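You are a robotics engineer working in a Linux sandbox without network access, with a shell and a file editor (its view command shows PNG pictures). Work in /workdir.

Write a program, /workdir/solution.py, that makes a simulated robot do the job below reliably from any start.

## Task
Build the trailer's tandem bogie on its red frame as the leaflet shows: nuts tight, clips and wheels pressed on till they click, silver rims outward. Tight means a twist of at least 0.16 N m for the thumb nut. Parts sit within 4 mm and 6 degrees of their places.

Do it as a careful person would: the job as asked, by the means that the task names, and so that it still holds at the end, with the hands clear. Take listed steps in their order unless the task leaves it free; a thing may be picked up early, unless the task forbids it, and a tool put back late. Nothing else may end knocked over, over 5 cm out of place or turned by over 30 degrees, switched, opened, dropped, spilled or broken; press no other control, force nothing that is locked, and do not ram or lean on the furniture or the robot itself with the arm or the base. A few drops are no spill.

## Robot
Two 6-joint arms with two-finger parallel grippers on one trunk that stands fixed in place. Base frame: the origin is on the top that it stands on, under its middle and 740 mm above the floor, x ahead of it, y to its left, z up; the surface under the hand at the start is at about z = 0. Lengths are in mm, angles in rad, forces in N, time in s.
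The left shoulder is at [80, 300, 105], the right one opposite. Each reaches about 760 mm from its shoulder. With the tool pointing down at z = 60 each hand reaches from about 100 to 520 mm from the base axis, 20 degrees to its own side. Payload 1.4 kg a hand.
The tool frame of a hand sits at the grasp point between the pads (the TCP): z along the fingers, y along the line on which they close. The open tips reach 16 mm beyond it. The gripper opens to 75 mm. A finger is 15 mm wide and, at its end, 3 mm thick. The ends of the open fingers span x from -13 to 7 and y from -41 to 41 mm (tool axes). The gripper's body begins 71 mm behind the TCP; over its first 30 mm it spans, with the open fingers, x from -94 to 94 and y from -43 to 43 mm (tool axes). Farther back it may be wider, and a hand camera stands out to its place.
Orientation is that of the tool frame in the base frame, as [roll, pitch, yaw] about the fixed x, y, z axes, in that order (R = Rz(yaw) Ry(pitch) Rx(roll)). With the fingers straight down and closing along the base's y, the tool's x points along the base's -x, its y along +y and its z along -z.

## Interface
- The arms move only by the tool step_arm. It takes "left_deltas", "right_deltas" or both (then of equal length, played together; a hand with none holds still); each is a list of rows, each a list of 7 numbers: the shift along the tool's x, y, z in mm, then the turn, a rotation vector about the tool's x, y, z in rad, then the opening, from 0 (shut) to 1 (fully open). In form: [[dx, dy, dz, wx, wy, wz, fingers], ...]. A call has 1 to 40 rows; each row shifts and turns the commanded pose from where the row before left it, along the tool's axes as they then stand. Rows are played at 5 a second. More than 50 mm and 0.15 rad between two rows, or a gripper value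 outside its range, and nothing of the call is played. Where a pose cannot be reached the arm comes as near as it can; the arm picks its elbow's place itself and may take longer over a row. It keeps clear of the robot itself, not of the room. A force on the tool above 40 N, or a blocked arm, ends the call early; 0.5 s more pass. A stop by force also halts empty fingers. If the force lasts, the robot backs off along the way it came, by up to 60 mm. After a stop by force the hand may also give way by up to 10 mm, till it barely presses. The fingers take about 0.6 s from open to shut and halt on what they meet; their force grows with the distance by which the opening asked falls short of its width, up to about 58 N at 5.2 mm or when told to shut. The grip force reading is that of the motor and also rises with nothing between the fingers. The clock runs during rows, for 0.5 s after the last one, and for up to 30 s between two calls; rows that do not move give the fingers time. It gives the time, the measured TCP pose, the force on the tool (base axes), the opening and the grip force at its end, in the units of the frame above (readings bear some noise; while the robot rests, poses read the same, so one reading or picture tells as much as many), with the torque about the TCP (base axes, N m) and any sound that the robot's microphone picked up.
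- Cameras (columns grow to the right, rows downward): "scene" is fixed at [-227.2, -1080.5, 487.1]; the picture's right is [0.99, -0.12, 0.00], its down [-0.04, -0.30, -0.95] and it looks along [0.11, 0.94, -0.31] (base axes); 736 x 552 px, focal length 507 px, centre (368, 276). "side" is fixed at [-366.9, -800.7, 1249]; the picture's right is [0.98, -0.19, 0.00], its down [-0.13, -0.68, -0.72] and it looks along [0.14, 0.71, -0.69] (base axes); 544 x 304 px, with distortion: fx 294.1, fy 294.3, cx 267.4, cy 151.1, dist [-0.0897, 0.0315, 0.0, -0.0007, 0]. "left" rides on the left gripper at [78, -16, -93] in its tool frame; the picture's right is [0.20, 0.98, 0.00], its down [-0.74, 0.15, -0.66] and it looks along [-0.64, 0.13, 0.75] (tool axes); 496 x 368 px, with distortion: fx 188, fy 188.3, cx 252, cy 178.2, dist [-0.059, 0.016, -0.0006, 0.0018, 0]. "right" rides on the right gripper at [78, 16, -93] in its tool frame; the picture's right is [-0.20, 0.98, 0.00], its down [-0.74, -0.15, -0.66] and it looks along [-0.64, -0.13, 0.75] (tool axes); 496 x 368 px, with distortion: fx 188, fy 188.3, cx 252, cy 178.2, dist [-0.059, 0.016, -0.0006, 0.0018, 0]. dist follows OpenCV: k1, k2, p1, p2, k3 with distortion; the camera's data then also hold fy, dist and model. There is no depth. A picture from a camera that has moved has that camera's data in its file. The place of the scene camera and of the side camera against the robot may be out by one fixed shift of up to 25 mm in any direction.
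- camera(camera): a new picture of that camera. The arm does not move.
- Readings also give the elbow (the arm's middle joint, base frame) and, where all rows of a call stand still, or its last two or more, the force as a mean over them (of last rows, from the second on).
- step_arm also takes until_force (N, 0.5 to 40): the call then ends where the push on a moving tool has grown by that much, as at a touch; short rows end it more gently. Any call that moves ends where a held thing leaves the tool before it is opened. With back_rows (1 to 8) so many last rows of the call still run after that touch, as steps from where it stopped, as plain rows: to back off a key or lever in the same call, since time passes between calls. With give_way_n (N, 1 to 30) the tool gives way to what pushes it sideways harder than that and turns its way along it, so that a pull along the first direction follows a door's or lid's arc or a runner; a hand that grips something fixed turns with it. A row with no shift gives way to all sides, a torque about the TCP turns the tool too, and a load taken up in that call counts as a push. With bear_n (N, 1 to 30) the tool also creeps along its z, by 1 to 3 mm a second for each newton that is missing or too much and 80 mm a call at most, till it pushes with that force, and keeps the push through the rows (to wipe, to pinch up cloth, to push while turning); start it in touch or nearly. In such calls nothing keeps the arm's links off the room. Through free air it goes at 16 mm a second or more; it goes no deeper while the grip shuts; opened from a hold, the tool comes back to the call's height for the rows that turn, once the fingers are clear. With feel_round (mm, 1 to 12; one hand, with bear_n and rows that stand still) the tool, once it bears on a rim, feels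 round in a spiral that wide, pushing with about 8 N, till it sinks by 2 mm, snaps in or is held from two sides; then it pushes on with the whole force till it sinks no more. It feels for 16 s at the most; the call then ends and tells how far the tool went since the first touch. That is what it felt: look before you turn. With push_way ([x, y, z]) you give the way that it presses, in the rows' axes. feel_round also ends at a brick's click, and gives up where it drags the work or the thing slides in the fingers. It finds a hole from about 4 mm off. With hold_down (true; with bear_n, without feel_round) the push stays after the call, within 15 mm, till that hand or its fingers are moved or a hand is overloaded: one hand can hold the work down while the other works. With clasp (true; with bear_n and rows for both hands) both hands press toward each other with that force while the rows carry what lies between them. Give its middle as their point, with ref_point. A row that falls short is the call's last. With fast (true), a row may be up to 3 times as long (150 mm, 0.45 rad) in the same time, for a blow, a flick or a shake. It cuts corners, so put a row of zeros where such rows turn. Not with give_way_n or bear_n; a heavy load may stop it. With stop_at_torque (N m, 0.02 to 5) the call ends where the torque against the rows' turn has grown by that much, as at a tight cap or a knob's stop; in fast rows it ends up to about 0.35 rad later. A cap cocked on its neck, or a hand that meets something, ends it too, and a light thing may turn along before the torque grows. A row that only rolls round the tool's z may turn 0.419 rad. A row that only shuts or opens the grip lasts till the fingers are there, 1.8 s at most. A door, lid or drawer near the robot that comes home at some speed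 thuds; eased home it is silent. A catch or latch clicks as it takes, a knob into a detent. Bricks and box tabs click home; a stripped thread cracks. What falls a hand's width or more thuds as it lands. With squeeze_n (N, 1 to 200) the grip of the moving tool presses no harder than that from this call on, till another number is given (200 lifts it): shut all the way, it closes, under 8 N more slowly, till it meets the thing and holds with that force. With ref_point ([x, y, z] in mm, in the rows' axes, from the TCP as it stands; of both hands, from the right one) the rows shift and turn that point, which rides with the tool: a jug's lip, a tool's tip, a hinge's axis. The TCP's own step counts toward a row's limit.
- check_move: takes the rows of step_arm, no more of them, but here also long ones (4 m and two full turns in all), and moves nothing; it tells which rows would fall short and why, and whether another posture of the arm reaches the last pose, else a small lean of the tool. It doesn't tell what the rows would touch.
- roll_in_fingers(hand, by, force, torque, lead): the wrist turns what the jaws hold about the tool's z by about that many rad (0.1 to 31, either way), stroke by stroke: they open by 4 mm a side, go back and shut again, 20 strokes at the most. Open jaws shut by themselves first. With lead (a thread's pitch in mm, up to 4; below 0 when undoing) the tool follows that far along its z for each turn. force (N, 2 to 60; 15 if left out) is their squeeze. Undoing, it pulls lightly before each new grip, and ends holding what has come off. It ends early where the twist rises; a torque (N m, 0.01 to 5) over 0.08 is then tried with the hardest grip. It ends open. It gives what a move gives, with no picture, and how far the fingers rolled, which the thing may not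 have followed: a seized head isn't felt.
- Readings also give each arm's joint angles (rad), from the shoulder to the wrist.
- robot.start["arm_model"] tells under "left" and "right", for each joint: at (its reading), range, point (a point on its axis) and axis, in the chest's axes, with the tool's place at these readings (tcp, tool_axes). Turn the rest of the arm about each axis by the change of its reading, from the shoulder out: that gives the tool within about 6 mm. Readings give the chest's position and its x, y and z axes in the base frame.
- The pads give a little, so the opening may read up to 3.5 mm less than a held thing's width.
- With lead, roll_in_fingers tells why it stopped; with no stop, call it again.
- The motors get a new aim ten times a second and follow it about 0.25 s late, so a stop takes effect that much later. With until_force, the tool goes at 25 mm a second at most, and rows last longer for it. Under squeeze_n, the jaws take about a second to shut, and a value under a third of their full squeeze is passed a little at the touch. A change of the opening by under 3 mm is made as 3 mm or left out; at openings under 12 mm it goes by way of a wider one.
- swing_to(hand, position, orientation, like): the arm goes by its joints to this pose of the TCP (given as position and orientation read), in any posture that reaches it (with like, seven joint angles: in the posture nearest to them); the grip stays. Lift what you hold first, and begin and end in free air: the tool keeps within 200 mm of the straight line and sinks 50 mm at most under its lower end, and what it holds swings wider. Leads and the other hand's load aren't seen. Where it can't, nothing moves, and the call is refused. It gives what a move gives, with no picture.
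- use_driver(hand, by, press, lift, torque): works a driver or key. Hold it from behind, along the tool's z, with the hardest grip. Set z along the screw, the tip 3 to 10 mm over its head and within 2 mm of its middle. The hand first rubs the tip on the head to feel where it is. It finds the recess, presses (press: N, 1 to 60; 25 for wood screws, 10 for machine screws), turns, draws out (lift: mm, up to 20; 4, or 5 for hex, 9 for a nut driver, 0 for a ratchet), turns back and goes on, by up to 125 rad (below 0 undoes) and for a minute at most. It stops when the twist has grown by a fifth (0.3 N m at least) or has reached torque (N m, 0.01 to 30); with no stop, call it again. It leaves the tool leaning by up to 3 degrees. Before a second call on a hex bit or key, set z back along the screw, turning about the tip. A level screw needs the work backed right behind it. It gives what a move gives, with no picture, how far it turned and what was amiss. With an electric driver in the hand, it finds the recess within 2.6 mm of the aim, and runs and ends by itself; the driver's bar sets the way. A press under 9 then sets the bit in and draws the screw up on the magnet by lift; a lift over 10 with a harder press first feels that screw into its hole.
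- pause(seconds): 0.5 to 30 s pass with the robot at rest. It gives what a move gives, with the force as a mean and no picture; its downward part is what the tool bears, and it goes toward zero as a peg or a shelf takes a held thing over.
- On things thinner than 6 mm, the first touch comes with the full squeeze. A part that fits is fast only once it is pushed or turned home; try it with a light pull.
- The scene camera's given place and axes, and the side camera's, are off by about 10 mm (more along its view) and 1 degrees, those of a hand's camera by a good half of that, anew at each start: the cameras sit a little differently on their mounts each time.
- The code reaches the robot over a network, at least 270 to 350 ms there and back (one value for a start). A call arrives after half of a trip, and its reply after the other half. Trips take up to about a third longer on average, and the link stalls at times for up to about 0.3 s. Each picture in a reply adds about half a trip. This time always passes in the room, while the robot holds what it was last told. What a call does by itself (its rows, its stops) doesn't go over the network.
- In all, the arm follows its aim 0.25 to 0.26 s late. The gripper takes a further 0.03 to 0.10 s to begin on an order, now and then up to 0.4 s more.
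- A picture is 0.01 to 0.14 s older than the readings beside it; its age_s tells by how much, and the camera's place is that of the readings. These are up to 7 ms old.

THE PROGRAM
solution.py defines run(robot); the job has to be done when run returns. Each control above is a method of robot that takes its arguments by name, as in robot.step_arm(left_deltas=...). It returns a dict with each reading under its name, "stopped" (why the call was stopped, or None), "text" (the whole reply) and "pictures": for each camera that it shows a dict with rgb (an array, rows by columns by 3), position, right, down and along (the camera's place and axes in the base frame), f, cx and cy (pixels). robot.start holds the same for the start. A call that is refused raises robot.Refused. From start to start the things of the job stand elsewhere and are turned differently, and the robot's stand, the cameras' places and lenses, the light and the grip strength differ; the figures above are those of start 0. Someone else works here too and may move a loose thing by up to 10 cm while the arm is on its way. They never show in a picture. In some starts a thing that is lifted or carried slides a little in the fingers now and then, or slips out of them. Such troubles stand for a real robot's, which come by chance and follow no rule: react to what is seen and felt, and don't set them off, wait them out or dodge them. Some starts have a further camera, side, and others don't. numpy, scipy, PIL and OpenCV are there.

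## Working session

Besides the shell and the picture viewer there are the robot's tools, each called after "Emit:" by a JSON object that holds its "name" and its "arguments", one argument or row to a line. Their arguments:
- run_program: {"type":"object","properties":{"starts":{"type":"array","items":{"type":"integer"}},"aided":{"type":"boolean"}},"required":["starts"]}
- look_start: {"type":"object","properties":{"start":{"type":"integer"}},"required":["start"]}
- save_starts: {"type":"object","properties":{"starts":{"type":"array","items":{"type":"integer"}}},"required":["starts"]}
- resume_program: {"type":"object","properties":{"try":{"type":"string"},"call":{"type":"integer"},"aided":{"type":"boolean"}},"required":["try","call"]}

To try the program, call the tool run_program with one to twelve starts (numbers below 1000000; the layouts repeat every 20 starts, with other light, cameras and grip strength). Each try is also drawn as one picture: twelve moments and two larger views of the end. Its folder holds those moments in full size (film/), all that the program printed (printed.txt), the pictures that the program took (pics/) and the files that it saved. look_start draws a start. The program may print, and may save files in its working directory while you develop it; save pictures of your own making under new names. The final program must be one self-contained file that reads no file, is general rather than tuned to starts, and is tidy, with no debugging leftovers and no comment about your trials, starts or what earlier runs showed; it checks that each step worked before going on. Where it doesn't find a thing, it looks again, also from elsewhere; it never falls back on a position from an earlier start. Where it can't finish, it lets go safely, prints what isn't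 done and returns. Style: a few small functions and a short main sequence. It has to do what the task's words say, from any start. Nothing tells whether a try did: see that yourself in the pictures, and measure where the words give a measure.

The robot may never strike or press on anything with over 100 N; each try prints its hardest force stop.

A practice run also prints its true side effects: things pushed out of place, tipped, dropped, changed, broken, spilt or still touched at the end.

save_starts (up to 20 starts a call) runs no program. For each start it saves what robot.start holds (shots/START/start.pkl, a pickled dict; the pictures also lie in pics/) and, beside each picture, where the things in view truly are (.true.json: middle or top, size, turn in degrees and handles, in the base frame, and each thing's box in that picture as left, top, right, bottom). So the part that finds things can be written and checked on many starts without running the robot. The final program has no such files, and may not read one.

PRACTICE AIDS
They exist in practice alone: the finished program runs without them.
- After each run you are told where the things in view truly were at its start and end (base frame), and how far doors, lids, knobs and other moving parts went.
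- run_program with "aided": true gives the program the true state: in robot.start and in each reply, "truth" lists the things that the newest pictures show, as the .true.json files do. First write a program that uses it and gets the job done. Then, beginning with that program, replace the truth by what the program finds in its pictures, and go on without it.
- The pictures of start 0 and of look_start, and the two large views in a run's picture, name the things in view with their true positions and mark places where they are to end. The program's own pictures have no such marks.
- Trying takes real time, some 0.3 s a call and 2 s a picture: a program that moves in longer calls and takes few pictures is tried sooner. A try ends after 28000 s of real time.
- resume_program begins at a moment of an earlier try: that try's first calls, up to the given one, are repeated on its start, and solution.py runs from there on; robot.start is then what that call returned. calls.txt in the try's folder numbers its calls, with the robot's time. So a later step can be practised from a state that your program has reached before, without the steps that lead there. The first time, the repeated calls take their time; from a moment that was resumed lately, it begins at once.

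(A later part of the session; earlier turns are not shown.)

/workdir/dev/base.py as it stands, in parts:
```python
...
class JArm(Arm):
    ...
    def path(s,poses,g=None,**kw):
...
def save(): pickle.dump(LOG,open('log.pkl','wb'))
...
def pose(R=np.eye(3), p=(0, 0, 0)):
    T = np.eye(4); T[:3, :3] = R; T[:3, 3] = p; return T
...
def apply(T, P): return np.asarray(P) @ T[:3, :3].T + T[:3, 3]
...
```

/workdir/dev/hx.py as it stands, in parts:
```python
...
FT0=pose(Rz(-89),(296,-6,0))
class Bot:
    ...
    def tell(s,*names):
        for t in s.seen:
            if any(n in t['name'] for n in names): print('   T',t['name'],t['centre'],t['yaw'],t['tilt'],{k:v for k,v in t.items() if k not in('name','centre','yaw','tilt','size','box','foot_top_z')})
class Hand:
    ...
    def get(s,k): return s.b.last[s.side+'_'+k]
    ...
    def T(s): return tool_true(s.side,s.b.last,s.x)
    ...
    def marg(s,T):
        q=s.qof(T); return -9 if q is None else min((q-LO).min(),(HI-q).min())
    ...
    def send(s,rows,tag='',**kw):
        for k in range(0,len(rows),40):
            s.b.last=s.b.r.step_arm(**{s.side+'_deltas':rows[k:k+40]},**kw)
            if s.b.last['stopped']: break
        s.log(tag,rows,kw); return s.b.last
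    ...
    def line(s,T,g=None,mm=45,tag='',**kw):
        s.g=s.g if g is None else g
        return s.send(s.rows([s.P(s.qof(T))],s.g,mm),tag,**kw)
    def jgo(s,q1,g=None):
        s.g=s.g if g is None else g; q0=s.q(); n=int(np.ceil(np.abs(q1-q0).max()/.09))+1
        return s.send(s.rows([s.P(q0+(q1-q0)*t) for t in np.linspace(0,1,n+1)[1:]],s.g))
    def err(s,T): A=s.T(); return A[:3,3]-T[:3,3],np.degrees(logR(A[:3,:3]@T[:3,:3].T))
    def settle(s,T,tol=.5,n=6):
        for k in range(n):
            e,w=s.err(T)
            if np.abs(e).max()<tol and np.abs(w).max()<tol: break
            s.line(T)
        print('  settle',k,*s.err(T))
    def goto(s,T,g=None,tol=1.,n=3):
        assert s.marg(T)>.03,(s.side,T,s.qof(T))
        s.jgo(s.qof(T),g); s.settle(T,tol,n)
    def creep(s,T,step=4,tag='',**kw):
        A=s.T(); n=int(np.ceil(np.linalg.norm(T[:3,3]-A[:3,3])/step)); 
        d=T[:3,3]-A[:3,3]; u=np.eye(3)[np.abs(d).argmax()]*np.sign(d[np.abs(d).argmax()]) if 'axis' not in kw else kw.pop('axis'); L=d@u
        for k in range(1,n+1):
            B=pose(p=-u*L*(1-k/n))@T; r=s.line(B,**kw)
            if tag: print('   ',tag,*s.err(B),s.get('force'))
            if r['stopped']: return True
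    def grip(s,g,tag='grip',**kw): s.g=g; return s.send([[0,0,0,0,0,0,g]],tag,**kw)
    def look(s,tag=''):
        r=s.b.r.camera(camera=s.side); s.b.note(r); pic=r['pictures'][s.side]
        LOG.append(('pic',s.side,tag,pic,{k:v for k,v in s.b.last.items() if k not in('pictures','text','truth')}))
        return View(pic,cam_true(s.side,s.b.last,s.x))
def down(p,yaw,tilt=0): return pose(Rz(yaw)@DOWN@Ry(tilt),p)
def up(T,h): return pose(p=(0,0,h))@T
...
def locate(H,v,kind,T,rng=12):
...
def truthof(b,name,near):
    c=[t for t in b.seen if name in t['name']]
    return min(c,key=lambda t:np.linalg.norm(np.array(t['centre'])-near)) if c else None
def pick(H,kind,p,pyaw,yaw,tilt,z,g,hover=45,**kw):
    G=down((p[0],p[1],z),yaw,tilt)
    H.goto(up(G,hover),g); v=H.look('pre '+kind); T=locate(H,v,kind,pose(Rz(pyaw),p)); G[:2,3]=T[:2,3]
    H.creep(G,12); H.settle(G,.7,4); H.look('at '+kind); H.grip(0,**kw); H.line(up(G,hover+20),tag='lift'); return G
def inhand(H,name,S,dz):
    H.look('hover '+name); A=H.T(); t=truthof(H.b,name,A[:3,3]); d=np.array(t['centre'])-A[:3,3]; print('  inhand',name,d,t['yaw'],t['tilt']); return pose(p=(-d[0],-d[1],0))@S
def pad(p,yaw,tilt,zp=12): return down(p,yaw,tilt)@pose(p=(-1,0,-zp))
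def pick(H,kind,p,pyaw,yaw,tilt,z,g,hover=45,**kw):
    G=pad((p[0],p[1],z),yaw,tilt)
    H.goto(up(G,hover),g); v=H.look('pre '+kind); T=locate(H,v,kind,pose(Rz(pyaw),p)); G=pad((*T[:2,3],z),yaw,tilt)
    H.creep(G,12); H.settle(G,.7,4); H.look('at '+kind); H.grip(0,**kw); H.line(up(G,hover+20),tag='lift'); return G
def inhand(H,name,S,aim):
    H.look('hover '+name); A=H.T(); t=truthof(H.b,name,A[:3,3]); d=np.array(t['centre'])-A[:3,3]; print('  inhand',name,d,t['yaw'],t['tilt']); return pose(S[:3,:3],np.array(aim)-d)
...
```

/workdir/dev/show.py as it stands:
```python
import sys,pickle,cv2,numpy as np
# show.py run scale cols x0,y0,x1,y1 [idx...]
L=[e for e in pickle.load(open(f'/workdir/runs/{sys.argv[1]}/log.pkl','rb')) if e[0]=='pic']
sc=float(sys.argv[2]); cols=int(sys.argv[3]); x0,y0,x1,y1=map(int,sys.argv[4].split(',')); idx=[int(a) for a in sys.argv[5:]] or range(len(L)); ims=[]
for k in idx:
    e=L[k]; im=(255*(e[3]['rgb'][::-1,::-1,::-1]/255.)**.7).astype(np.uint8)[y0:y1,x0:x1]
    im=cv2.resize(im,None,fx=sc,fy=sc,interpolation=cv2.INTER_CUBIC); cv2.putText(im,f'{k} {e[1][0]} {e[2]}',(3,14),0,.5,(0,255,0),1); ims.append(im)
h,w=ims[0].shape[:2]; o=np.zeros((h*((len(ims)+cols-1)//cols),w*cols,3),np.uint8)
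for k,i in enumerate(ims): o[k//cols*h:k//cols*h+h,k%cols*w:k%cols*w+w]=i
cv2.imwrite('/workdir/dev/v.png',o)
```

```bash
cd /workdir; cat > solution.py <<'E'
import sys; sys.path.insert(0,'/workdir/dev')
from hx import *
def run(robot):
    b=Bot(robot); L,R=b.L,b.R
    R.line(up(R.T(),70),tag='lift')
    for p,pyaw,yaw,tilt,sy,t2 in ((None,-95,85,0,52.4,0),((236,-311,16),-2,-2,7,-52.4,7)):
        if p:
            G=pad(p,yaw,tilt,11)
            R.jgo(SURVEY[0])
            R.goto(up(G,70),.45); v=R.look('pre axle'); T=locate(R,v,'axle',pose(Rz(pyaw),p),7); G=pad(T[:3,3],yaw,tilt,11)
            R.creep(G,12); R.settle(G,.7,4); R.look('at axle'); R.grip(0,squeeze_n=200); R.line(up(G,125)@pose(Ry(-15)),tag='lift')
        aim=apply(FT0,(0,sy,57)); S=pad(aim,91,t2,11)
        R.goto(up(S,70 if p else 45)@pose(Ry(-20 if p else -10)))
        R.goto(up(S,20),tol=.6,n=4); S=inhand(R,'axle',S,aim); R.settle(up(S,16),.4)
        R.creep(up(S,0),3,until_force=8); R.look('in')
        R.grip(.35); R.line(up(S,60)@pose(Ry(-15))); R.look('after'); b.tell('frame')
    R.jgo(SURVEY[0]); R.jgo(PARK); L.jgo(SURVEY[0])
    p=(281,453,2); G=pick(L,'clip',p,-55,-55,0,9,.55,60)
    L.look('clip held')
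    L.jgo(SURVEY[0])
    aim=apply(FT0,(-34,-52.4,59)); S=pad(aim,-89,0)
    L.goto(up(S,26),tol=.4,n=6); S=inhand(L,'clip',S,aim); L.settle(up(S,18),.4)
    L.creep(up(S,2),2,tag='d',until_force=8); L.look('in'); b.tell('clip')
    for k in range(8):
        L.send([[0,0,4,0,0,0,0],[0,0,0,0,0,0,0]],'press'); L.look('press'); print(truthof(b,'clip',aim)['centre'])
        if 'click' in b.last['text']: break
    L.line(L.T()); L.grip(.45); L.line(up(S,50)); L.look('after'); b.tell('clip','frame')
    save()
E
```

```text
(no output)
```

Emit:
{"name": "resume_program", "arguments": {
  "try": "016_start0",
  "call": 473,
  "aided": true
}}

```text
start 0: the program crashed; ended at 937 s after 97 calls; force stops 0; side effects: bg clip3 is still touched; picture: runs/020_start0/film.png
truly, at the start (base frame, mm): bogie frame middle [296.0, -6.0, 35.0], turned -89.0 degrees; leaf spring middle [484.0, 436.0, 11.0], turned 146.0 degrees; clamp washer middle [536.0, 302.0, 4.0], turned 71.0 degrees; leaf spring middle [263.0, 142.0, 11.0], turned 58.0 degrees; clamp washer middle [412.0, 546.0, 4.0], turned 48.0 degrees; axle middle [236.0, -311.0, 16.0], turned -2.0 degrees; axle middle [444.0, -175.0, 23.0], turned -95.0 degrees; thumb nut middle [477.0, 40.0, 6.0], turned -29.0 degrees; thumb nut middle [482.0, -54.0, 6.0], turned 23.0 degrees; trailer wheel middle [243.0, 324.0, 50.0], turned -96.0 degrees; trailer wheel middle [259.0, -117.0, 50.0], turned -105.0 degrees; trailer wheel middle [237.0, 267.0, 50.0], turned -96.0 degrees; trailer wheel middle [244.0, -173.0, 50.0], turned -105.0 degrees; axle clip middle [316.0, 315.0, 7.0], turned -34.0 degrees; axle clip middle [223.0, 420.0, 7.0], turned -148.0 degrees; axle clip middle [598.0, 330.0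, 7.0], turned 138.0 degrees
truly, at the end (base frame, mm): bogie frame middle [296.0, -6.0, 35.0], turned -89.0 degrees; leaf spring middle [297.0, -40.0, 51.0], turned 92.0 degrees; leaf spring middle [295.0, 28.0, 51.0], turned 91.0 degrees; axle middle [244.0, -7.0, 57.0], turned 91.0 degrees; axle middle [348.0, -4.0, 57.0], turned -88.0 degrees; thumb nut middle [295.0, 28.0, 65.0], turned -38.0 degrees; trailer wheel middle [243.0, 324.0, 50.0], turned -96.0 degrees; trailer wheel middle [259.0, -117.0, 50.0], turned -105.0 degrees; trailer wheel middle [237.0, 267.0, 50.0], turned -96.0 degrees; trailer wheel middle [244.0, -173.0, 50.0], turned -105.0 degrees; axle clip middle [223.0, 420.0, 7.0], turned -148.0 degrees; axle clip middle [241.0, 27.0, 87.0], turned -88.0 degrees; model toolbox middle [235.0, -438.0, 16.0], turned -90.0 degrees; tail lamp middle [242.0, -500.0, 20.0], turned -90.0 degrees; wheel cradle middle [251.0, -145.0, 11.0], turned -105.0 degrees; tail lamp middle [242.0, -540.0, 20.0], turned -90.0 degrees
nged by as much as was asked; the commanded pose now lies on the row's line, as far along as the tool got ["stopped in row 1 (right hand): the force on the tool changed by as much as was asked; the commanded pose now lies on the row's line, as far along as the tool got"]
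grip r t 840.3 p [347.98  -3.92  78.31] F [1.2, 0.5, -0.1] M [0.02, -0.01, 0.02] o 26.4 0.1 | None []
   T bogie frame [296.0, -6.0, 35.0] -89.0 0 {}
  settle 2 [ 1.7  -0.41 -0.81] [-0.08 -0.1   0.06]
  locate axle -4.0 0.0
  settle 3 [-1.04  0.2  -1.  ] [ 0.13  0.26 -0.02]
grip r t 863.2 p [ 233.19 -310.38   26.  ] F [-0.7, -0.5, 0.6] M [-0.01, -0.04, 0.03] o 9.2 58.2 | None []
lift r t 864.7 p [ 233.24 -311.22  146.27] F [-1.6, 0.2, -4.1] M [-0.03, -0.04, -0.02] o 9.2 57.9 | None []
  settle 2 [-1.74 -1.36 -5.92] [-0.69  0.56  0.32]
  settle 3 [ 0.27 -0.57 -0.27] [-0.32 -0.01 -0.23]
  inhand axle [  0.17   1.16 -11.52] 91.0 0
  settle 5 [0.01 0.35 1.61] [ 0.2  -0.17  0.03]
grip r t 891.7 p [243.    -7.81  70.44] F [-0.7, 0.1, 0.9] M [-0.02, 0.04, 0.01] o 26.2 0.1 | None []
   T bogie frame [296.0, -6.0, 35.0] -89.0 0 {}
  settle 2 [-0.72  0.09 -0.08] [-0.04  0.23 -0.03]
  locate clip 4.0 2.0
  settle 1 [ 0.21 -0.28 -0.58] [ 0.07  0.18 -0.09]
grip l t 921.0 p [285.49 453.79  20.33] F [0.4, 0.8, 1.4] M [-0.04, -0.05, -0.02] o 23.1 58.2 | None []
lift l t 922.2 p [282.24 451.83  91.54] F [-0.8, -0.7, -2.6] M [0.01, -0.05, -0.06] o 23.1 58.7 | None []
  settle 5 [-0.49  1.11 -0.26] [ 0.19  0.04 -0.03]
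  inhand clip [ 73.46 287.81 -89.74] -34.0 0
Traceback (most recent call last):
  File "solution.py", line 22, in run
    L.goto(up(S,26),tol=.4,n=6); S=inhand(L,'clip',S,aim); L.settle(up(S,18),.4)
                                                           ~~~~~~~~^^^^^^^^^^^^^
  File "/workdir/dev/hx.py", line 54, in settle
    s.line(T)
    ~~~~~~^^^
  File "/workdir/dev/hx.py", line 45, in line
    return s.send(s.rows([s.P(s.qof(T))],s.g,mm),tag,**kw)
                          ~~~^^^^^^^^^^
  File "/workdir/dev/hx.py", line 25, in P
    def P(s,q): p,R=fk(s.side,q); return pose(R,p)
                    ~~^^^^^^^^^^
  File "/workdir/dev/base.py", line 39, in fk
    R1 = rz(s*q[0]); p2 = BASE[side]+R1@[20,0,0]
              ~^^^
TypeError: 'NoneType' object is not subscriptable
```

```bash
cd /workdir; tail -1 runs/020_start0/calls.txt; cat > solution.py <<'E'
import sys; sys.path.insert(0,'/workdir/dev')
from hx import *
def run(robot):
    b=Bot(robot); L,R=b.L,b.R
    print(L.T()[:3,3]); v=L.look('hover')
    aim=apply(FT0,(-34,-52.4,59)); S=pose(L.T()[:3,:3],aim-(np.array([241,27,87.])-L.T()[:3,3]))
    L.settle(up(S,18),.4); L.look('18')
    L.creep(up(S,2),2,tag='d'); L.look('in'); b.tell('clip')
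    for k in range(8):
        L.send([[0,0,4,0,0,0,0],[0,0,0,0,0,0,0]],'press'); 
        if 'click' in b.last['text']: break
    L.look('press')
    L.send([[0,0,-4*k,0,0,0,0]],'back'); L.grip(.45); L.line(up(S,50)); L.look('after'); b.tell('clip','frame')
    save()
E
```

```text
570 936.4 s camera
```

Emit:
{"name": "resume_program", "arguments": {
  "try": "020_start0",
  "call": 570,
  "aided": true
}}

```text
start 0: the program ran to its end; ended at 969 s after 30 calls; force stops 0; side effects: none; picture: runs/021_start0/film.png
truly, at the start (base frame, mm): bogie frame middle [296.0, -6.0, 35.0], turned -89.0 degrees; leaf spring middle [484.0, 436.0, 11.0], turned 146.0 degrees; clamp washer middle [536.0, 302.0, 4.0], turned 71.0 degrees; leaf spring middle [263.0, 142.0, 11.0], turned 58.0 degrees; clamp washer middle [412.0, 546.0, 4.0], turned 48.0 degrees; axle middle [236.0, -311.0, 16.0], turned -2.0 degrees; axle middle [444.0, -175.0, 23.0], turned -95.0 degrees; thumb nut middle [477.0, 40.0, 6.0], turned -29.0 degrees; thumb nut middle [482.0, -54.0, 6.0], turned 23.0 degrees; trailer wheel middle [243.0, 324.0, 50.0], turned -96.0 degrees; trailer wheel middle [259.0, -117.0, 50.0], turned -105.0 degrees; trailer wheel middle [237.0, 267.0, 50.0], turned -96.0 degrees; trailer wheel middle [244.0, -173.0, 50.0], turned -105.0 degrees; axle clip middle [316.0, 315.0, 7.0], turned -34.0 degrees; axle clip middle [223.0, 420.0, 7.0], turned -148.0 degrees; axle clip middle [598.0, 330.0, 7.0], turned 138.0 degrees
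truly, at the end (base frame, mm): bogie frame middle [296.0, -6.0, 35.0], turned -89.0 degrees; leaf spring middle [297.0, -40.0, 51.0], turned 92.0 degrees; leaf spring middle [295.0, 28.0, 51.0], turned 91.0 degrees; axle middle [244.0, -6.0, 57.0], turned 92.0 degrees; axle middle [442.0, -173.0, 23.0], turned -95.0 degrees; thumb nut middle [295.0, 28.0, 65.0], turned -38.0 degrees; trailer wheel middle [243.0, 324.0, 50.0], turned -96.0 degrees; trailer wheel middle [259.0, -117.0, 50.0], turned -105.0 degrees; trailer wheel middle [237.0, 267.0, 50.0], turned -96.0 degrees; trailer wheel middle [244.0, -173.0, 50.0], turned -105.0 degrees; axle clip middle [223.0, 420.0, 7.0], turned -148.0 degrees; axle clip middle [243.0, 27.0, 60.0], turned -88.0 degrees; model toolbox middle [235.0, -438.0, 16.0], turned -90.0 degrees; tail lamp middle [242.0, -500.0, 20.0], turned -90.0 degrees; wheel cradle middle [251.0, -145.0, 11.0], turned -105.0 degrees; tail lamp middle [242.0, -540.0, 20.0], turned -90.0 degrees
[242.25  26.82  95.76]
  settle 5 [-0.41  1.45 -1.61] [ 0.49  0.25 -0.11]
    d [-0.2   0.06  1.85] [ 0.21  0.13 -0.11] [-0.1, 2.1, -0.8]
    d [ 0.75 -1.96  0.65] [-0.4  -0.3  -0.12] [1.0, -1.1, 1.3]
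    d [-0.53  1.22 -1.43] [ 0.21  0.13 -0.11] [-0.8, 2.8, 0.5]
    d [0.26 0.9  0.27] [0.1  0.12 0.17] [-0.7, 1.1, -0.4]
    d [-0.42  0.34  1.53] [-0.01  0.   -0.  ] [0.8, -1.5, 1.3]
    d [-0.71  0.47  2.05] [-0.01  0.12  0.  ] [-0.4, 0.5, 2.6]
    d [-0.61  0.47  3.65] [-0.01  0.11  0.12] [1.1, -2.5, 6.4]
    d [-0.51  0.57  5.15] [-0.01  0.11  0.12] [1.5, -2.9, 10.2]
   T axle clip [316.0, 315.0, 7.0] -34.0 0 {}
   T axle clip [223.0, 420.0, 7.0] -148.0 0 {}
   T axle clip [243.0, 27.0, 67.0] -88.0 0 {}
press l t 955.0 p [243.76  27.58  74.39] F [0.8, -2.5, 12.3] M [-0.02, 0.14, -0.01] o 23.1 57.9 | None []
press l t 956.2 p [243.76  27.59  74.16] F [0.8, -2.7, 13.0] M [-0.01, 0.15, -0.05] o 23.1 57.9 | None []
press l t 957.5 p [243.76  27.6   73.92] F [0.2, -2.5, 15.8] M [0.02, 0.13, -0.03] o 23.1 58.0 | None []
press l t 958.8 p [243.47  27.22  73.89] F [-0.5, -1.5, 16.9] M [-0.03, 0.18, -0.07] o 23.1 58.2 | None []
press l t 960.0 p [243.58  27.53  73.64] F [0.0, -1.6, 18.0] M [0.15, 0.17, -0.01] o 23.1 57.8 | None []
press l t 961.3 p [243.58  27.54  73.43] F [-0.9, -2.1, 20.7] M [0.2, 0.16, -0.04] o 23.1 57.9 | None []
press l t 962.5 p [243.59  27.65  73.08] F [-1.6, -1.9, 22.4] M [0.19, 0.19, -0.04] o 23.1 58.1 | None []
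press l t 963.8 p [243.59  27.77  72.76] F [-1.3, -2.1, 24.8] M [0.23, 0.18, -0.02] o 23.1 58.2 | None []
back l t 965.5 p [243.55  26.89  67.36] F [-2.0, 4.0, 5.4] M [-0.21, 0.09, -0.01] o 23.1 58.0 | None ['heard: snap']
grip l t 967.2 p [243.05  26.88  68.15] F [0.5, -0.6, 0.4] M [-0.01, -0.01, 0.02] o 34.1 0.0 | None []
   T bogie frame [296.0, -6.0, 35.0] -89.0 0 {}
   T axle clip [316.0, 315.0, 7.0] -34.0 0 {}
   T axle clip [223.0, 420.0, 7.0] -148.0 0 {}
   T axle clip [243.0, 27.0, 60.0] -88.0 0 {}
```

```bash
cd /workdir
tail -1 runs/021_start0/calls.txt; cat > solution.py <<'E'
import sys; sys.path.insert(0,'/workdir/dev')
from hx import *
def run(robot):
    b=Bot(robot); L,R=b.L,b.R
    L.line(up(L.T(),30)@pose(Ry(-15))); L.jgo(SURVEY[0])
    p=(243,324,50); G=pad((243,324,75),-6,0)
    L.goto(up(G,70),.62); v=L.look('pre wheel'); T=locate(L,v,'wheel',pose(Rz(-96),p),7); G=pad(T[:3,3]+[0,0,25],-6,0)
    L.creep(G,12); L.settle(G,.7,4); L.look('at wheel'); L.grip(0,squeeze_n=200); L.line(up(G,70),tag='lift'); L.look('lifted'); b.tell('wheel')
    aim=apply(FT0,(-73,-52.4,57)); S=pad(aim+[0,0,25],1,0); u=FT0[:3,:3]@[-1,0,0]
    off=lambda d: pose(p=u*d)@S
    L.goto(up(off(45),60)); L.goto(off(32),tol=.4,n=6); L.look('hover'); b.tell('wheel'); print(L.T()[:3,3],aim+u*32)
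    save()
E
```

```text
600 968.9 s camera
```

Emit:
{"name": "resume_program", "arguments": {
  "try": "021_start0",
  "call": 600,
  "aided": true
}}

```text
start 0: the program ran to its end; ended at 1007 s after 32 calls; force stops 0; side effects: bg wheel00 is still touched; picture: runs/022_start0/film.png
truly, at the start (base frame, mm): bogie frame middle [296.0, -6.0, 35.0], turned -89.0 degrees; leaf spring middle [484.0, 436.0, 11.0], turned 146.0 degrees; clamp washer middle [536.0, 302.0, 4.0], turned 71.0 degrees; leaf spring middle [263.0, 142.0, 11.0], turned 58.0 degrees; clamp washer middle [412.0, 546.0, 4.0], turned 48.0 degrees; axle middle [236.0, -311.0, 16.0], turned -2.0 degrees; axle middle [444.0, -175.0, 23.0], turned -95.0 degrees; thumb nut middle [477.0, 40.0, 6.0], turned -29.0 degrees; thumb nut middle [482.0, -54.0, 6.0], turned 23.0 degrees; trailer wheel middle [243.0, 324.0, 50.0], turned -96.0 degrees; trailer wheel middle [259.0, -117.0, 50.0], turned -105.0 degrees; trailer wheel middle [237.0, 267.0, 50.0], turned -96.0 degrees; trailer wheel middle [244.0, -173.0, 50.0], turned -105.0 degrees; axle clip middle [316.0, 315.0, 7.0], turned -34.0 degrees; axle clip middle [223.0, 420.0, 7.0], turned -148.0 degrees; axle clip middle [598.0, 330.0, 7.0], turned 138.0 degrees
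truly, at the end (base frame, mm): bogie frame middle [296.0, -6.0, 35.0], turned -89.0 degrees; leaf spring middle [297.0, -40.0, 51.0], turned 92.0 degrees; clamp washer middle [296.0, -40.0, 56.0], turned 71.0 degrees; leaf spring middle [295.0, 28.0, 51.0], turned 91.0 degrees; clamp washer middle [296.0, 28.0, 56.0], turned 17.0 degrees; axle middle [244.0, -6.0, 57.0], turned 92.0 degrees; axle middle [442.0, -173.0, 23.0], turned -95.0 degrees; thumb nut middle [295.0, 28.0, 65.0], turned -38.0 degrees; thumb nut middle [297.0, -40.0, 65.0], turned 10.0 degrees; trailer wheel middle [241.0, 97.0, 59.0], turned 89.0 degrees; trailer wheel middle [259.0, -117.0, 50.0], turned -105.0 degrees; trailer wheel middle [237.0, 268.0, 50.0], turned 174.0 degrees; trailer wheel middle [244.0, -173.0, 50.0], turned -105.0 degrees; axle clip middle [316.0, 315.0, 7.0], turned -34.0 degrees; axle clip middle [223.0, 420.0, 7.0], turned -148.0 degrees; axle clip middle [243.0, 27.0, 60.0], turned -88.0 degrees
  settle 2 [ 0.76 -0.26 -0.24] [0.04 0.01 0.5 ]
  locate wheel 3.0 2.0
  settle 3 [ 1.01  0.59 -0.5 ] [-0.04 -0.02 -0.07]
grip l t 990.3 p [248.  326.3  86.5] F [0.1, 0.0, 0.0] M [0.01, 0.0, 0.01] o 25.5 57.6 | None []
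lift l t 991.6 p [248.79 325.36 153.71] F [-1.1, 0.2, -1.8] M [0.02, 0.0, 0.01] o 25.5 58.1 | None []
   T trailer wheel [244.0, 325.0, 117.0] 79.0 91 {}
   T trailer wheel [259.0, -117.0, 50.0] -105.0 90 {}
   T trailer wheel [237.0, 267.0, 50.0] -108.0 90 {}
   T trailer wheel [244.0, -173.0, 50.0] -105.0 90 {}
   T wheel cradle [240.0, 295.0, 11.0] -96.0 0 {}
  settle 2 [ 0.92 -0.6   0.86] [ 0.02 -0.2   0.2 ]
  settle 5 [ 0.54 -0.72 -0.62] [-0.11 -0.02  0.2 ]
   T trailer wheel [241.0, 97.0, 59.0] 89.0 91 {}
   T trailer wheel [259.0, -117.0, 50.0] -105.0 90 {}
   T trailer wheel [237.0, 268.0, 50.0] 174.0 90 {}
   T trailer wheel [244.0, -173.0, 50.0] -105.0 90 {}
[243.31  97.37  93.38] [241.78  98.07  57.  ]
```

```bash
cd /workdir; python dev/show.py 022_start0 1.9 2 0,0,496,368
```

```text
(no output)
```

View /workdir/dev/v.png

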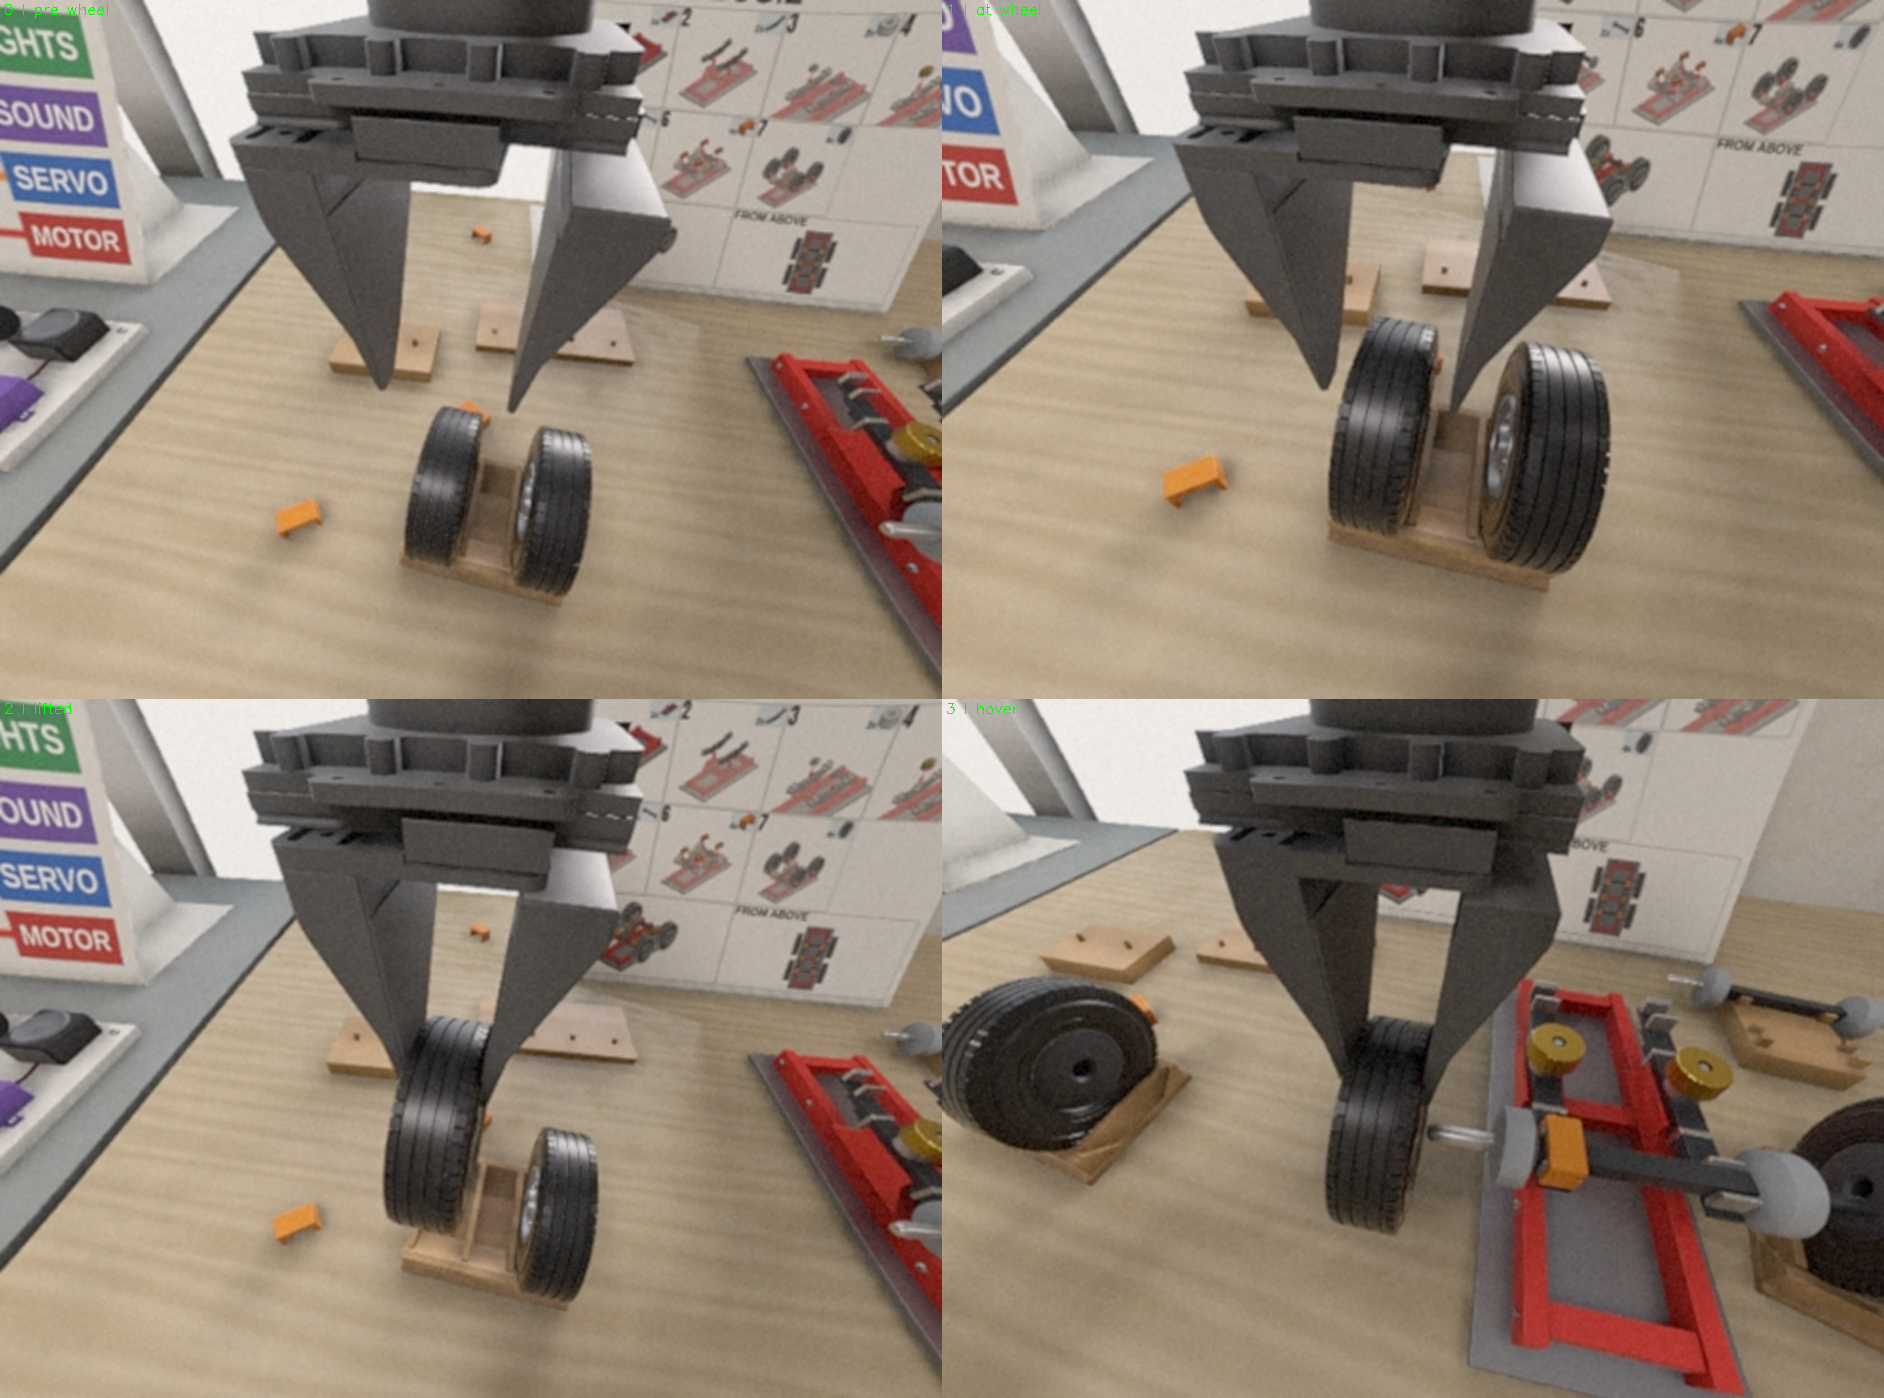

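```bash
cd /workdir; tail -1 runs/022_start0/calls.txt; cat > solution.py <<'E'
import sys; sys.path.insert(0,'/workdir/dev')
from hx import *
def run(robot):
    b=Bot(robot); L,R=b.L,b.R
    aim=apply(FT0,(-73,-52.4,57)); u=FT0[:3,:3]@[-1,0,0]
    S=pad(aim,1,0); S[:3,3]=aim+(L.T()[:3,3]-[241,97,59.]); off=lambda d: pose(p=u*d)@S
    L.settle(off(29),.4); L.creep(off(0),2.5,tag='d',axis=-u); L.look('in'); b.tell('trailer','frame')
    for k in range(14):
        L.send([[0,-3,0,0,0,0,0],[0,0,0,0,0,0,0],[0,0,0,0,0,0,0]]); print(k,*L.err(S),L.get('force'),L.get('wrist_torque'))
        if k%3==2: L.look('press'); print(truthof(b,'trailer',aim)['centre'],truthof(b,'frame',aim)['centre'],truthof(b,'frame',aim)['yaw'])
        if 'heard' in b.last['text']: break
    L.look('press'); b.tell('trailer','frame')
    save()
E
```

```text
632 1007.1 s camera
```

Emit:
{"name": "resume_program", "arguments": {
  "try": "022_start0",
  "call": 632,
  "aided": true
}}

```text
start 0: the program ran to its end; ended at 1050 s after 38 calls; force stops 0; side effects: bg wheel00 is still touched; picture: runs/023_start0/film.png
truly, at the start (base frame, mm): bogie frame middle [296.0, -6.0, 35.0], turned -89.0 degrees; leaf spring middle [484.0, 436.0, 11.0], turned 146.0 degrees; clamp washer middle [536.0, 302.0, 4.0], turned 71.0 degrees; leaf spring middle [263.0, 142.0, 11.0], turned 58.0 degrees; clamp washer middle [412.0, 546.0, 4.0], turned 48.0 degrees; axle middle [236.0, -311.0, 16.0], turned -2.0 degrees; axle middle [444.0, -175.0, 23.0], turned -95.0 degrees; thumb nut middle [477.0, 40.0, 6.0], turned -29.0 degrees; thumb nut middle [482.0, -54.0, 6.0], turned 23.0 degrees; trailer wheel middle [243.0, 324.0, 50.0], turned -96.0 degrees; trailer wheel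 middle [259.0, -117.0, 50.0], turned -105.0 degrees; trailer wheel middle [237.0, 267.0, 50.0], turned -96.0 degrees; trailer wheel middle [244.0, -173.0, 50.0], turned -105.0 degrees; axle clip middle [316.0, 315.0, 7.0], turned -34.0 degrees; axle clip middle [223.0, 420.0, 7.0], turned -148.0 degrees; axle clip middle [598.0, 330.0, 7.0], turned 138.0 degrees
truly, at the end (base frame, mm): bogie frame middle [296.0, -7.0, 37.0], turned -89.0 degrees; leaf spring middle [297.0, -41.0, 52.0], turned 92.0 degrees; clamp washer middle [296.0, -42.0, 56.0], turned 71.0 degrees; leaf spring middle [295.0, 26.0, 54.0], turned 91.0 degrees; clamp washer middle [296.0, 26.0, 59.0], turned 17.0 degrees; axle middle [244.0, -11.0, 59.0], turned 92.0 degrees; axle middle [442.0, -173.0, 23.0], turned -95.0 degrees; thumb nut middle [295.0, 26.0, 68.0], turned -38.0 degrees; thumb nut middle [297.0, -42.0, 66.0], turned 10.0 degrees; trailer wheel middle [242.0, 63.0, 62.0], turned -82.0 degrees; trailer wheel middle [259.0, -117.0, 50.0], turned -105.0 degrees; trailer wheel middle [237.0, 268.0, 50.0], turned 174.0 degrees; trailer wheel middle [244.0, -173.0, 50.0], turned -105.0 degrees; axle clip middle [316.0, 315.0, 7.0], turned -34.0 degrees; axle clip middle [223.0, 420.0, 7.0], turned -148.0 degrees; axle clip middle [243.0, 24.0, 63.0], turned -88.0 degrees
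8 ] [-0.   -0.07  0.2 ] [-0.7, -0.4, -1.6]
    d [-0.    1.4  -0.59] [0.05 0.11 0.03] [-1.9, 1.8, -1.4]
    d [-0.13 -0.42 -0.06] [0.08 0.11 0.03] [-2.2, 1.4, -1.4]
    d [-0.66  0.03  0.08] [-0.08 -0.01 -0.26] [-0.7, 1.3, -1.3]
    d [-0.19  0.07 -0.25] [-0.07 -0.   -0.26] [-3.0, 3.5, -2.6]
    d [ 0.17 -0.1   0.3 ] [ 0.14 -0.11  0.08] [-2.1, 3.2, -2.7]
    d [-0.16  0.44 -0.21] [0.15 0.   0.2 ] [-1.3, 2.4, -2.4]
    d [ 0.32  0.36 -0.21] [ 0.26  0.24 -0.02] [-1.6, 2.0, -3.7]
    d [-0.21  0.01  0.22] [0.06 0.12 0.03] [-1.9, 2.0, -1.2]
    d [ 0.15 -0.04  0.35] [-0.09 -0.12  0.07] [0.7, -0.6, -0.7]
    d [-1.18 -0.28  0.59] [-0.07 -0.11 -0.04] [-0.5, 3.0, -1.3]
   T bogie frame [296.0, -6.0, 35.0] -89.0 0 {}
   T trailer wheel [242.0, 66.0, 58.0] 95.0 91 {}
   T trailer wheel [259.0, -117.0, 50.0] -105.0 90 {}
   T trailer wheel [237.0, 268.0, 50.0] 174.0 90 {}
   T trailer wheel [244.0, -173.0, 50.0] -105.0 90 {}
0 [-0.97 -1.75  0.37] [ 0.06 -0.11 -0.04] [-1.8, 2.8, -3.0] [-0.02, 0.02, -0.02]
1 [-0.65 -2.54  0.01] [ 0.41  0.13 -0.02] [-1.3, 3.4, -2.0] [-0.02, -0.01, 0.02]
2 [-0.44 -3.03  0.14] [1.05 0.33 0.12] [-1.6, 3.7, -2.1] [0.0, 0.01, 0.02]
[242.0, 64.0, 57.0] [296.0, -6.0, 35.0] -89.0
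3 [-0.54 -3.31  0.14] [ 1.57  0.34 -0.04] [-2.3, 5.0, -2.2] [-0.09, -0.02, -0.03]
4 [-0.83 -3.57  0.13] [ 2.15  0.3  -0.25] [-1.1, 4.9, -2.0] [-0.07, 0.01, -0.04]
5 [-1.02 -3.76  0.16] [ 2.84  0.49 -0.34] [-1.6, 5.7, -1.8] [-0.06, -0.02, -0.05]
[242.0, 65.0, 57.0] [296.0, -6.0, 35.0] -89.0
6 [-1.32 -4.02  0.05] [ 3.49  0.4  -0.38] [-0.7, 7.0, -1.9] [-0.1, 0.0, -0.02]
7 [-1.21 -4.41  0.47] [ 4.18  0.53 -0.48] [-1.3, 6.7, -1.7] [-0.09, -0.03, -0.05]
8 [-1.21 -4.81  0.87] [ 4.59  0.54 -0.46] [-1.7, 9.1, -3.0] [-0.39, -0.02, 0.01]
[241.0, 66.0, 58.0] [296.0, -6.0, 35.0] -89.0
9 [-1.   -5.42  1.3 ] [ 4.88  0.73 -0.29] [-1.5, 9.9, -2.7] [-0.43, -0.03, 0.09]
10 [-1.   -6.02  2.12] [ 5.41  0.81 -0.04] [-0.7, 10.1, -2.7] [-0.44, -0.02, 0.08]
11 [-1.1  -7.22  3.12] [5.95 0.89 0.09] [-1.9, 10.7, -2.0] [-0.46, -0.04, 0.12]
[241.0, 64.0, 60.0] [296.0, -7.0, 36.0] -89.0
12 [-0.89 -7.62  3.43] [6.12 0.95 0.15] [-0.9, 10.7, -1.3] [-0.51, -0.05, 0.11]
13 [-1.09 -8.99  4.3 ] [6.66 0.8  0.17] [-0.8, 12.0, -1.5] [-0.47, -0.04, 0.14]
   T bogie frame [296.0, -7.0, 37.0] -89.0 2 {}
   T trailer wheel [242.0, 63.0, 62.0] -82.0 84 {}
   T trailer wheel [259.0, -117.0, 50.0] -105.0 90 {}
   T trailer wheel [237.0, 268.0, 50.0] 174.0 90 {}
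   T trailer wheel [244.0, -173.0, 50.0] -105.0 90 {}
```

```bash
cd /workdir
cat > solution.py <<'E'
import sys; sys.path.insert(0,'/workdir/dev')
from hx import *
def run(robot):
    b=Bot(robot); L,R=b.L,b.R
    L.grip(.55); L.look('open'); b.tell('trailer'); L.line(up(L.T(),50)); L.look('up'); print(truthof(b,'trailer',L.T()[:3,3]))
    L.grip(1)
    for tgt,yaw,tilt,d in (((-50,-52,60),0,-10,60),((-50,-52,60),0,25,60),((-50,-52,60),-45,0,60),((-73,-52,57),-90,-30,75),((-73,-52,57),-60,-45,75),((45,-52,60),0,0,45),((45,-52,60),0,20,45),((45,-52,60),-45,-10,45),((45,-52,60),-90,-25,45),((45,-52,60),-130,-20,45)):
        P=apply(FT0,tgt); S=down(P,yaw,tilt); S[:3,3]-=S[:3,2]*d*.5+[0,0,-d*.55]; S[:3,3]-=S[:3,0]*15
        if L.marg(S)<.05: print('skip',tgt,yaw,tilt); continue
        L.goto(S,n=1); L.look('geo')
    save()
E
sed -n '645,655p' runs/023_start0/calls.txt
```

```text
645 1021.1 s step_arm
646 1022.1 s step_arm
647 1023.2 s step_arm
648 1024.2 s step_arm
649 1025.2 s step_arm
650 1026.3 s step_arm
651 1026.6 s camera
652 1028.3 s step_arm
653 1029.8 s step_arm
654 1031.2 s step_arm
655 1031.6 s camera
```

Emit:
{"name": "resume_program", "arguments": {
  "try": "023_start0",
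  "call": 653,
  "aided": true
}}

```text
start 0: the program ran to its end; ended at 1070 s after 29 calls; force stops 0; side effects: none; picture: runs/024_start0/film.png
truly, at the start (base frame, mm): bogie frame middle [296.0, -6.0, 35.0], turned -89.0 degrees; leaf spring middle [484.0, 436.0, 11.0], turned 146.0 degrees; clamp washer middle [536.0, 302.0, 4.0], turned 71.0 degrees; leaf spring middle [263.0, 142.0, 11.0], turned 58.0 degrees; clamp washer middle [412.0, 546.0, 4.0], turned 48.0 degrees; axle middle [236.0, -311.0, 16.0], turned -2.0 degrees; axle middle [444.0, -175.0, 23.0], turned -95.0 degrees; thumb nut middle [477.0, 40.0, 6.0], turned -29.0 degrees; thumb nut middle [482.0, -54.0, 6.0], turned 23.0 degrees; trailer wheel middle [243.0, 324.0, 50.0], turned -96.0 degrees; trailer wheel middle [259.0, -117.0, 50.0], turned -105.0 degrees; trailer wheel middle [237.0, 267.0, 50.0], turned -96.0 degrees; trailer wheel middle [244.0, -173.0, 50.0], turned -105.0 degrees; axle clip middle [316.0, 315.0, 7.0], turned -34.0 degrees; axle clip middle [223.0, 420.0, 7.0], turned -148.0 degrees; axle clip middle [598.0, 330.0, 7.0], turned 138.0 degrees
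truly, at the end (base frame, mm): bogie frame middle [296.0, -6.0, 35.0], turned -89.0 degrees; leaf spring middle [297.0, -40.0, 51.0], turned 92.0 degrees; leaf spring middle [295.0, 28.0, 51.0], turned 91.0 degrees; axle middle [244.0, -9.0, 57.0], turned 92.0 degrees; axle middle [442.0, -173.0, 23.0], turned -95.0 degrees; thumb nut middle [295.0, 28.0, 65.0], turned -38.0 degrees; thumb nut middle [297.0, -40.0, 65.0], turned 10.0 degrees; trailer wheel middle [242.0, 64.0, 57.0], turned 13.0 degrees; trailer wheel middle [259.0, -117.0, 50.0], turned -105.0 degrees; trailer wheel middle [237.0, 268.0, 50.0], turned 174.0 degrees; trailer wheel middle [244.0, -173.0, 50.0], turned -105.0 degrees; axle clip middle [223.0, 420.0, 7.0], turned -148.0 degrees; axle clip middle [243.0, 27.0, 60.0], turned -88.0 degrees; wheel cradle middle [251.0, -145.0, 11.0], turned -105.0 degrees; model toolbox middle [235.0, -438.0, 16.0], turned -90.0 degrees; tail lamp middle [242.0, -500.0, 20.0], turned -90.0 degrees
grip l t 1031.0 p [244.89  62.09  92.75] F [-0.5, 2.0, 0.3] M [0.06, -0.03, -0.05] o 41.6 0.1 | None []
   T trailer wheel [242.0, 64.0, 57.0] 13.0 90 {}
   T trailer wheel [259.0, -117.0, 50.0] -105.0 90 {}
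   T trailer wheel [237.0, 268.0, 50.0] 174.0 90 {}
   T trailer wheel [244.0, -173.0, 50.0] -105.0 90 {}
{'name': 'trailer wheel', 'centre': [242.0, 64.0, 57.0], 'size': [86.0, 86.0, 26.0], 'yaw': 13.0, 'tilt': 90, 'foot_top_z': [13.0, 100.0]}
grip l t 1034.6 p [247.32  59.05 141.46] F [-1.7, 1.5, -2.2] M [0.01, -0.03, 0.01] o 75.0 0.0 | None []
  settle 0 [-1.02  0.19 -0.56] [0.25 0.09 0.05]
skip (-50, -52, 60) 0 25
  settle 0 [-0.46  1.03 -0.49] [-0.03 -0.19 -0.32]
  settle 0 [-1.19 -1.31  0.22] [-0.37 -0.02 -0.09]
  settle 0 [ 0.45  0.4  -0.03] [ 0.14 -0.2  -0.28]
  settle 0 [-0.29  0.52 -0.21] [-0.12  0.    0.15]
skip (45, -52, 60) 0 20
  settle 0 [0.08 0.08 0.32] [ 0.03 -0.16 -0.11]
  settle 0 [ 0.16  0.86 -0.6 ] [-0.06  0.02 -0.22]
  settle 0 [ 0.07 -0.15  0.48] [-0.11 -0.06 -0.  ]
```

```bash
cd /workdir; python dev/show.py 024_start0 1.7 4 110,140,390,368
```

```text
(no output)
```

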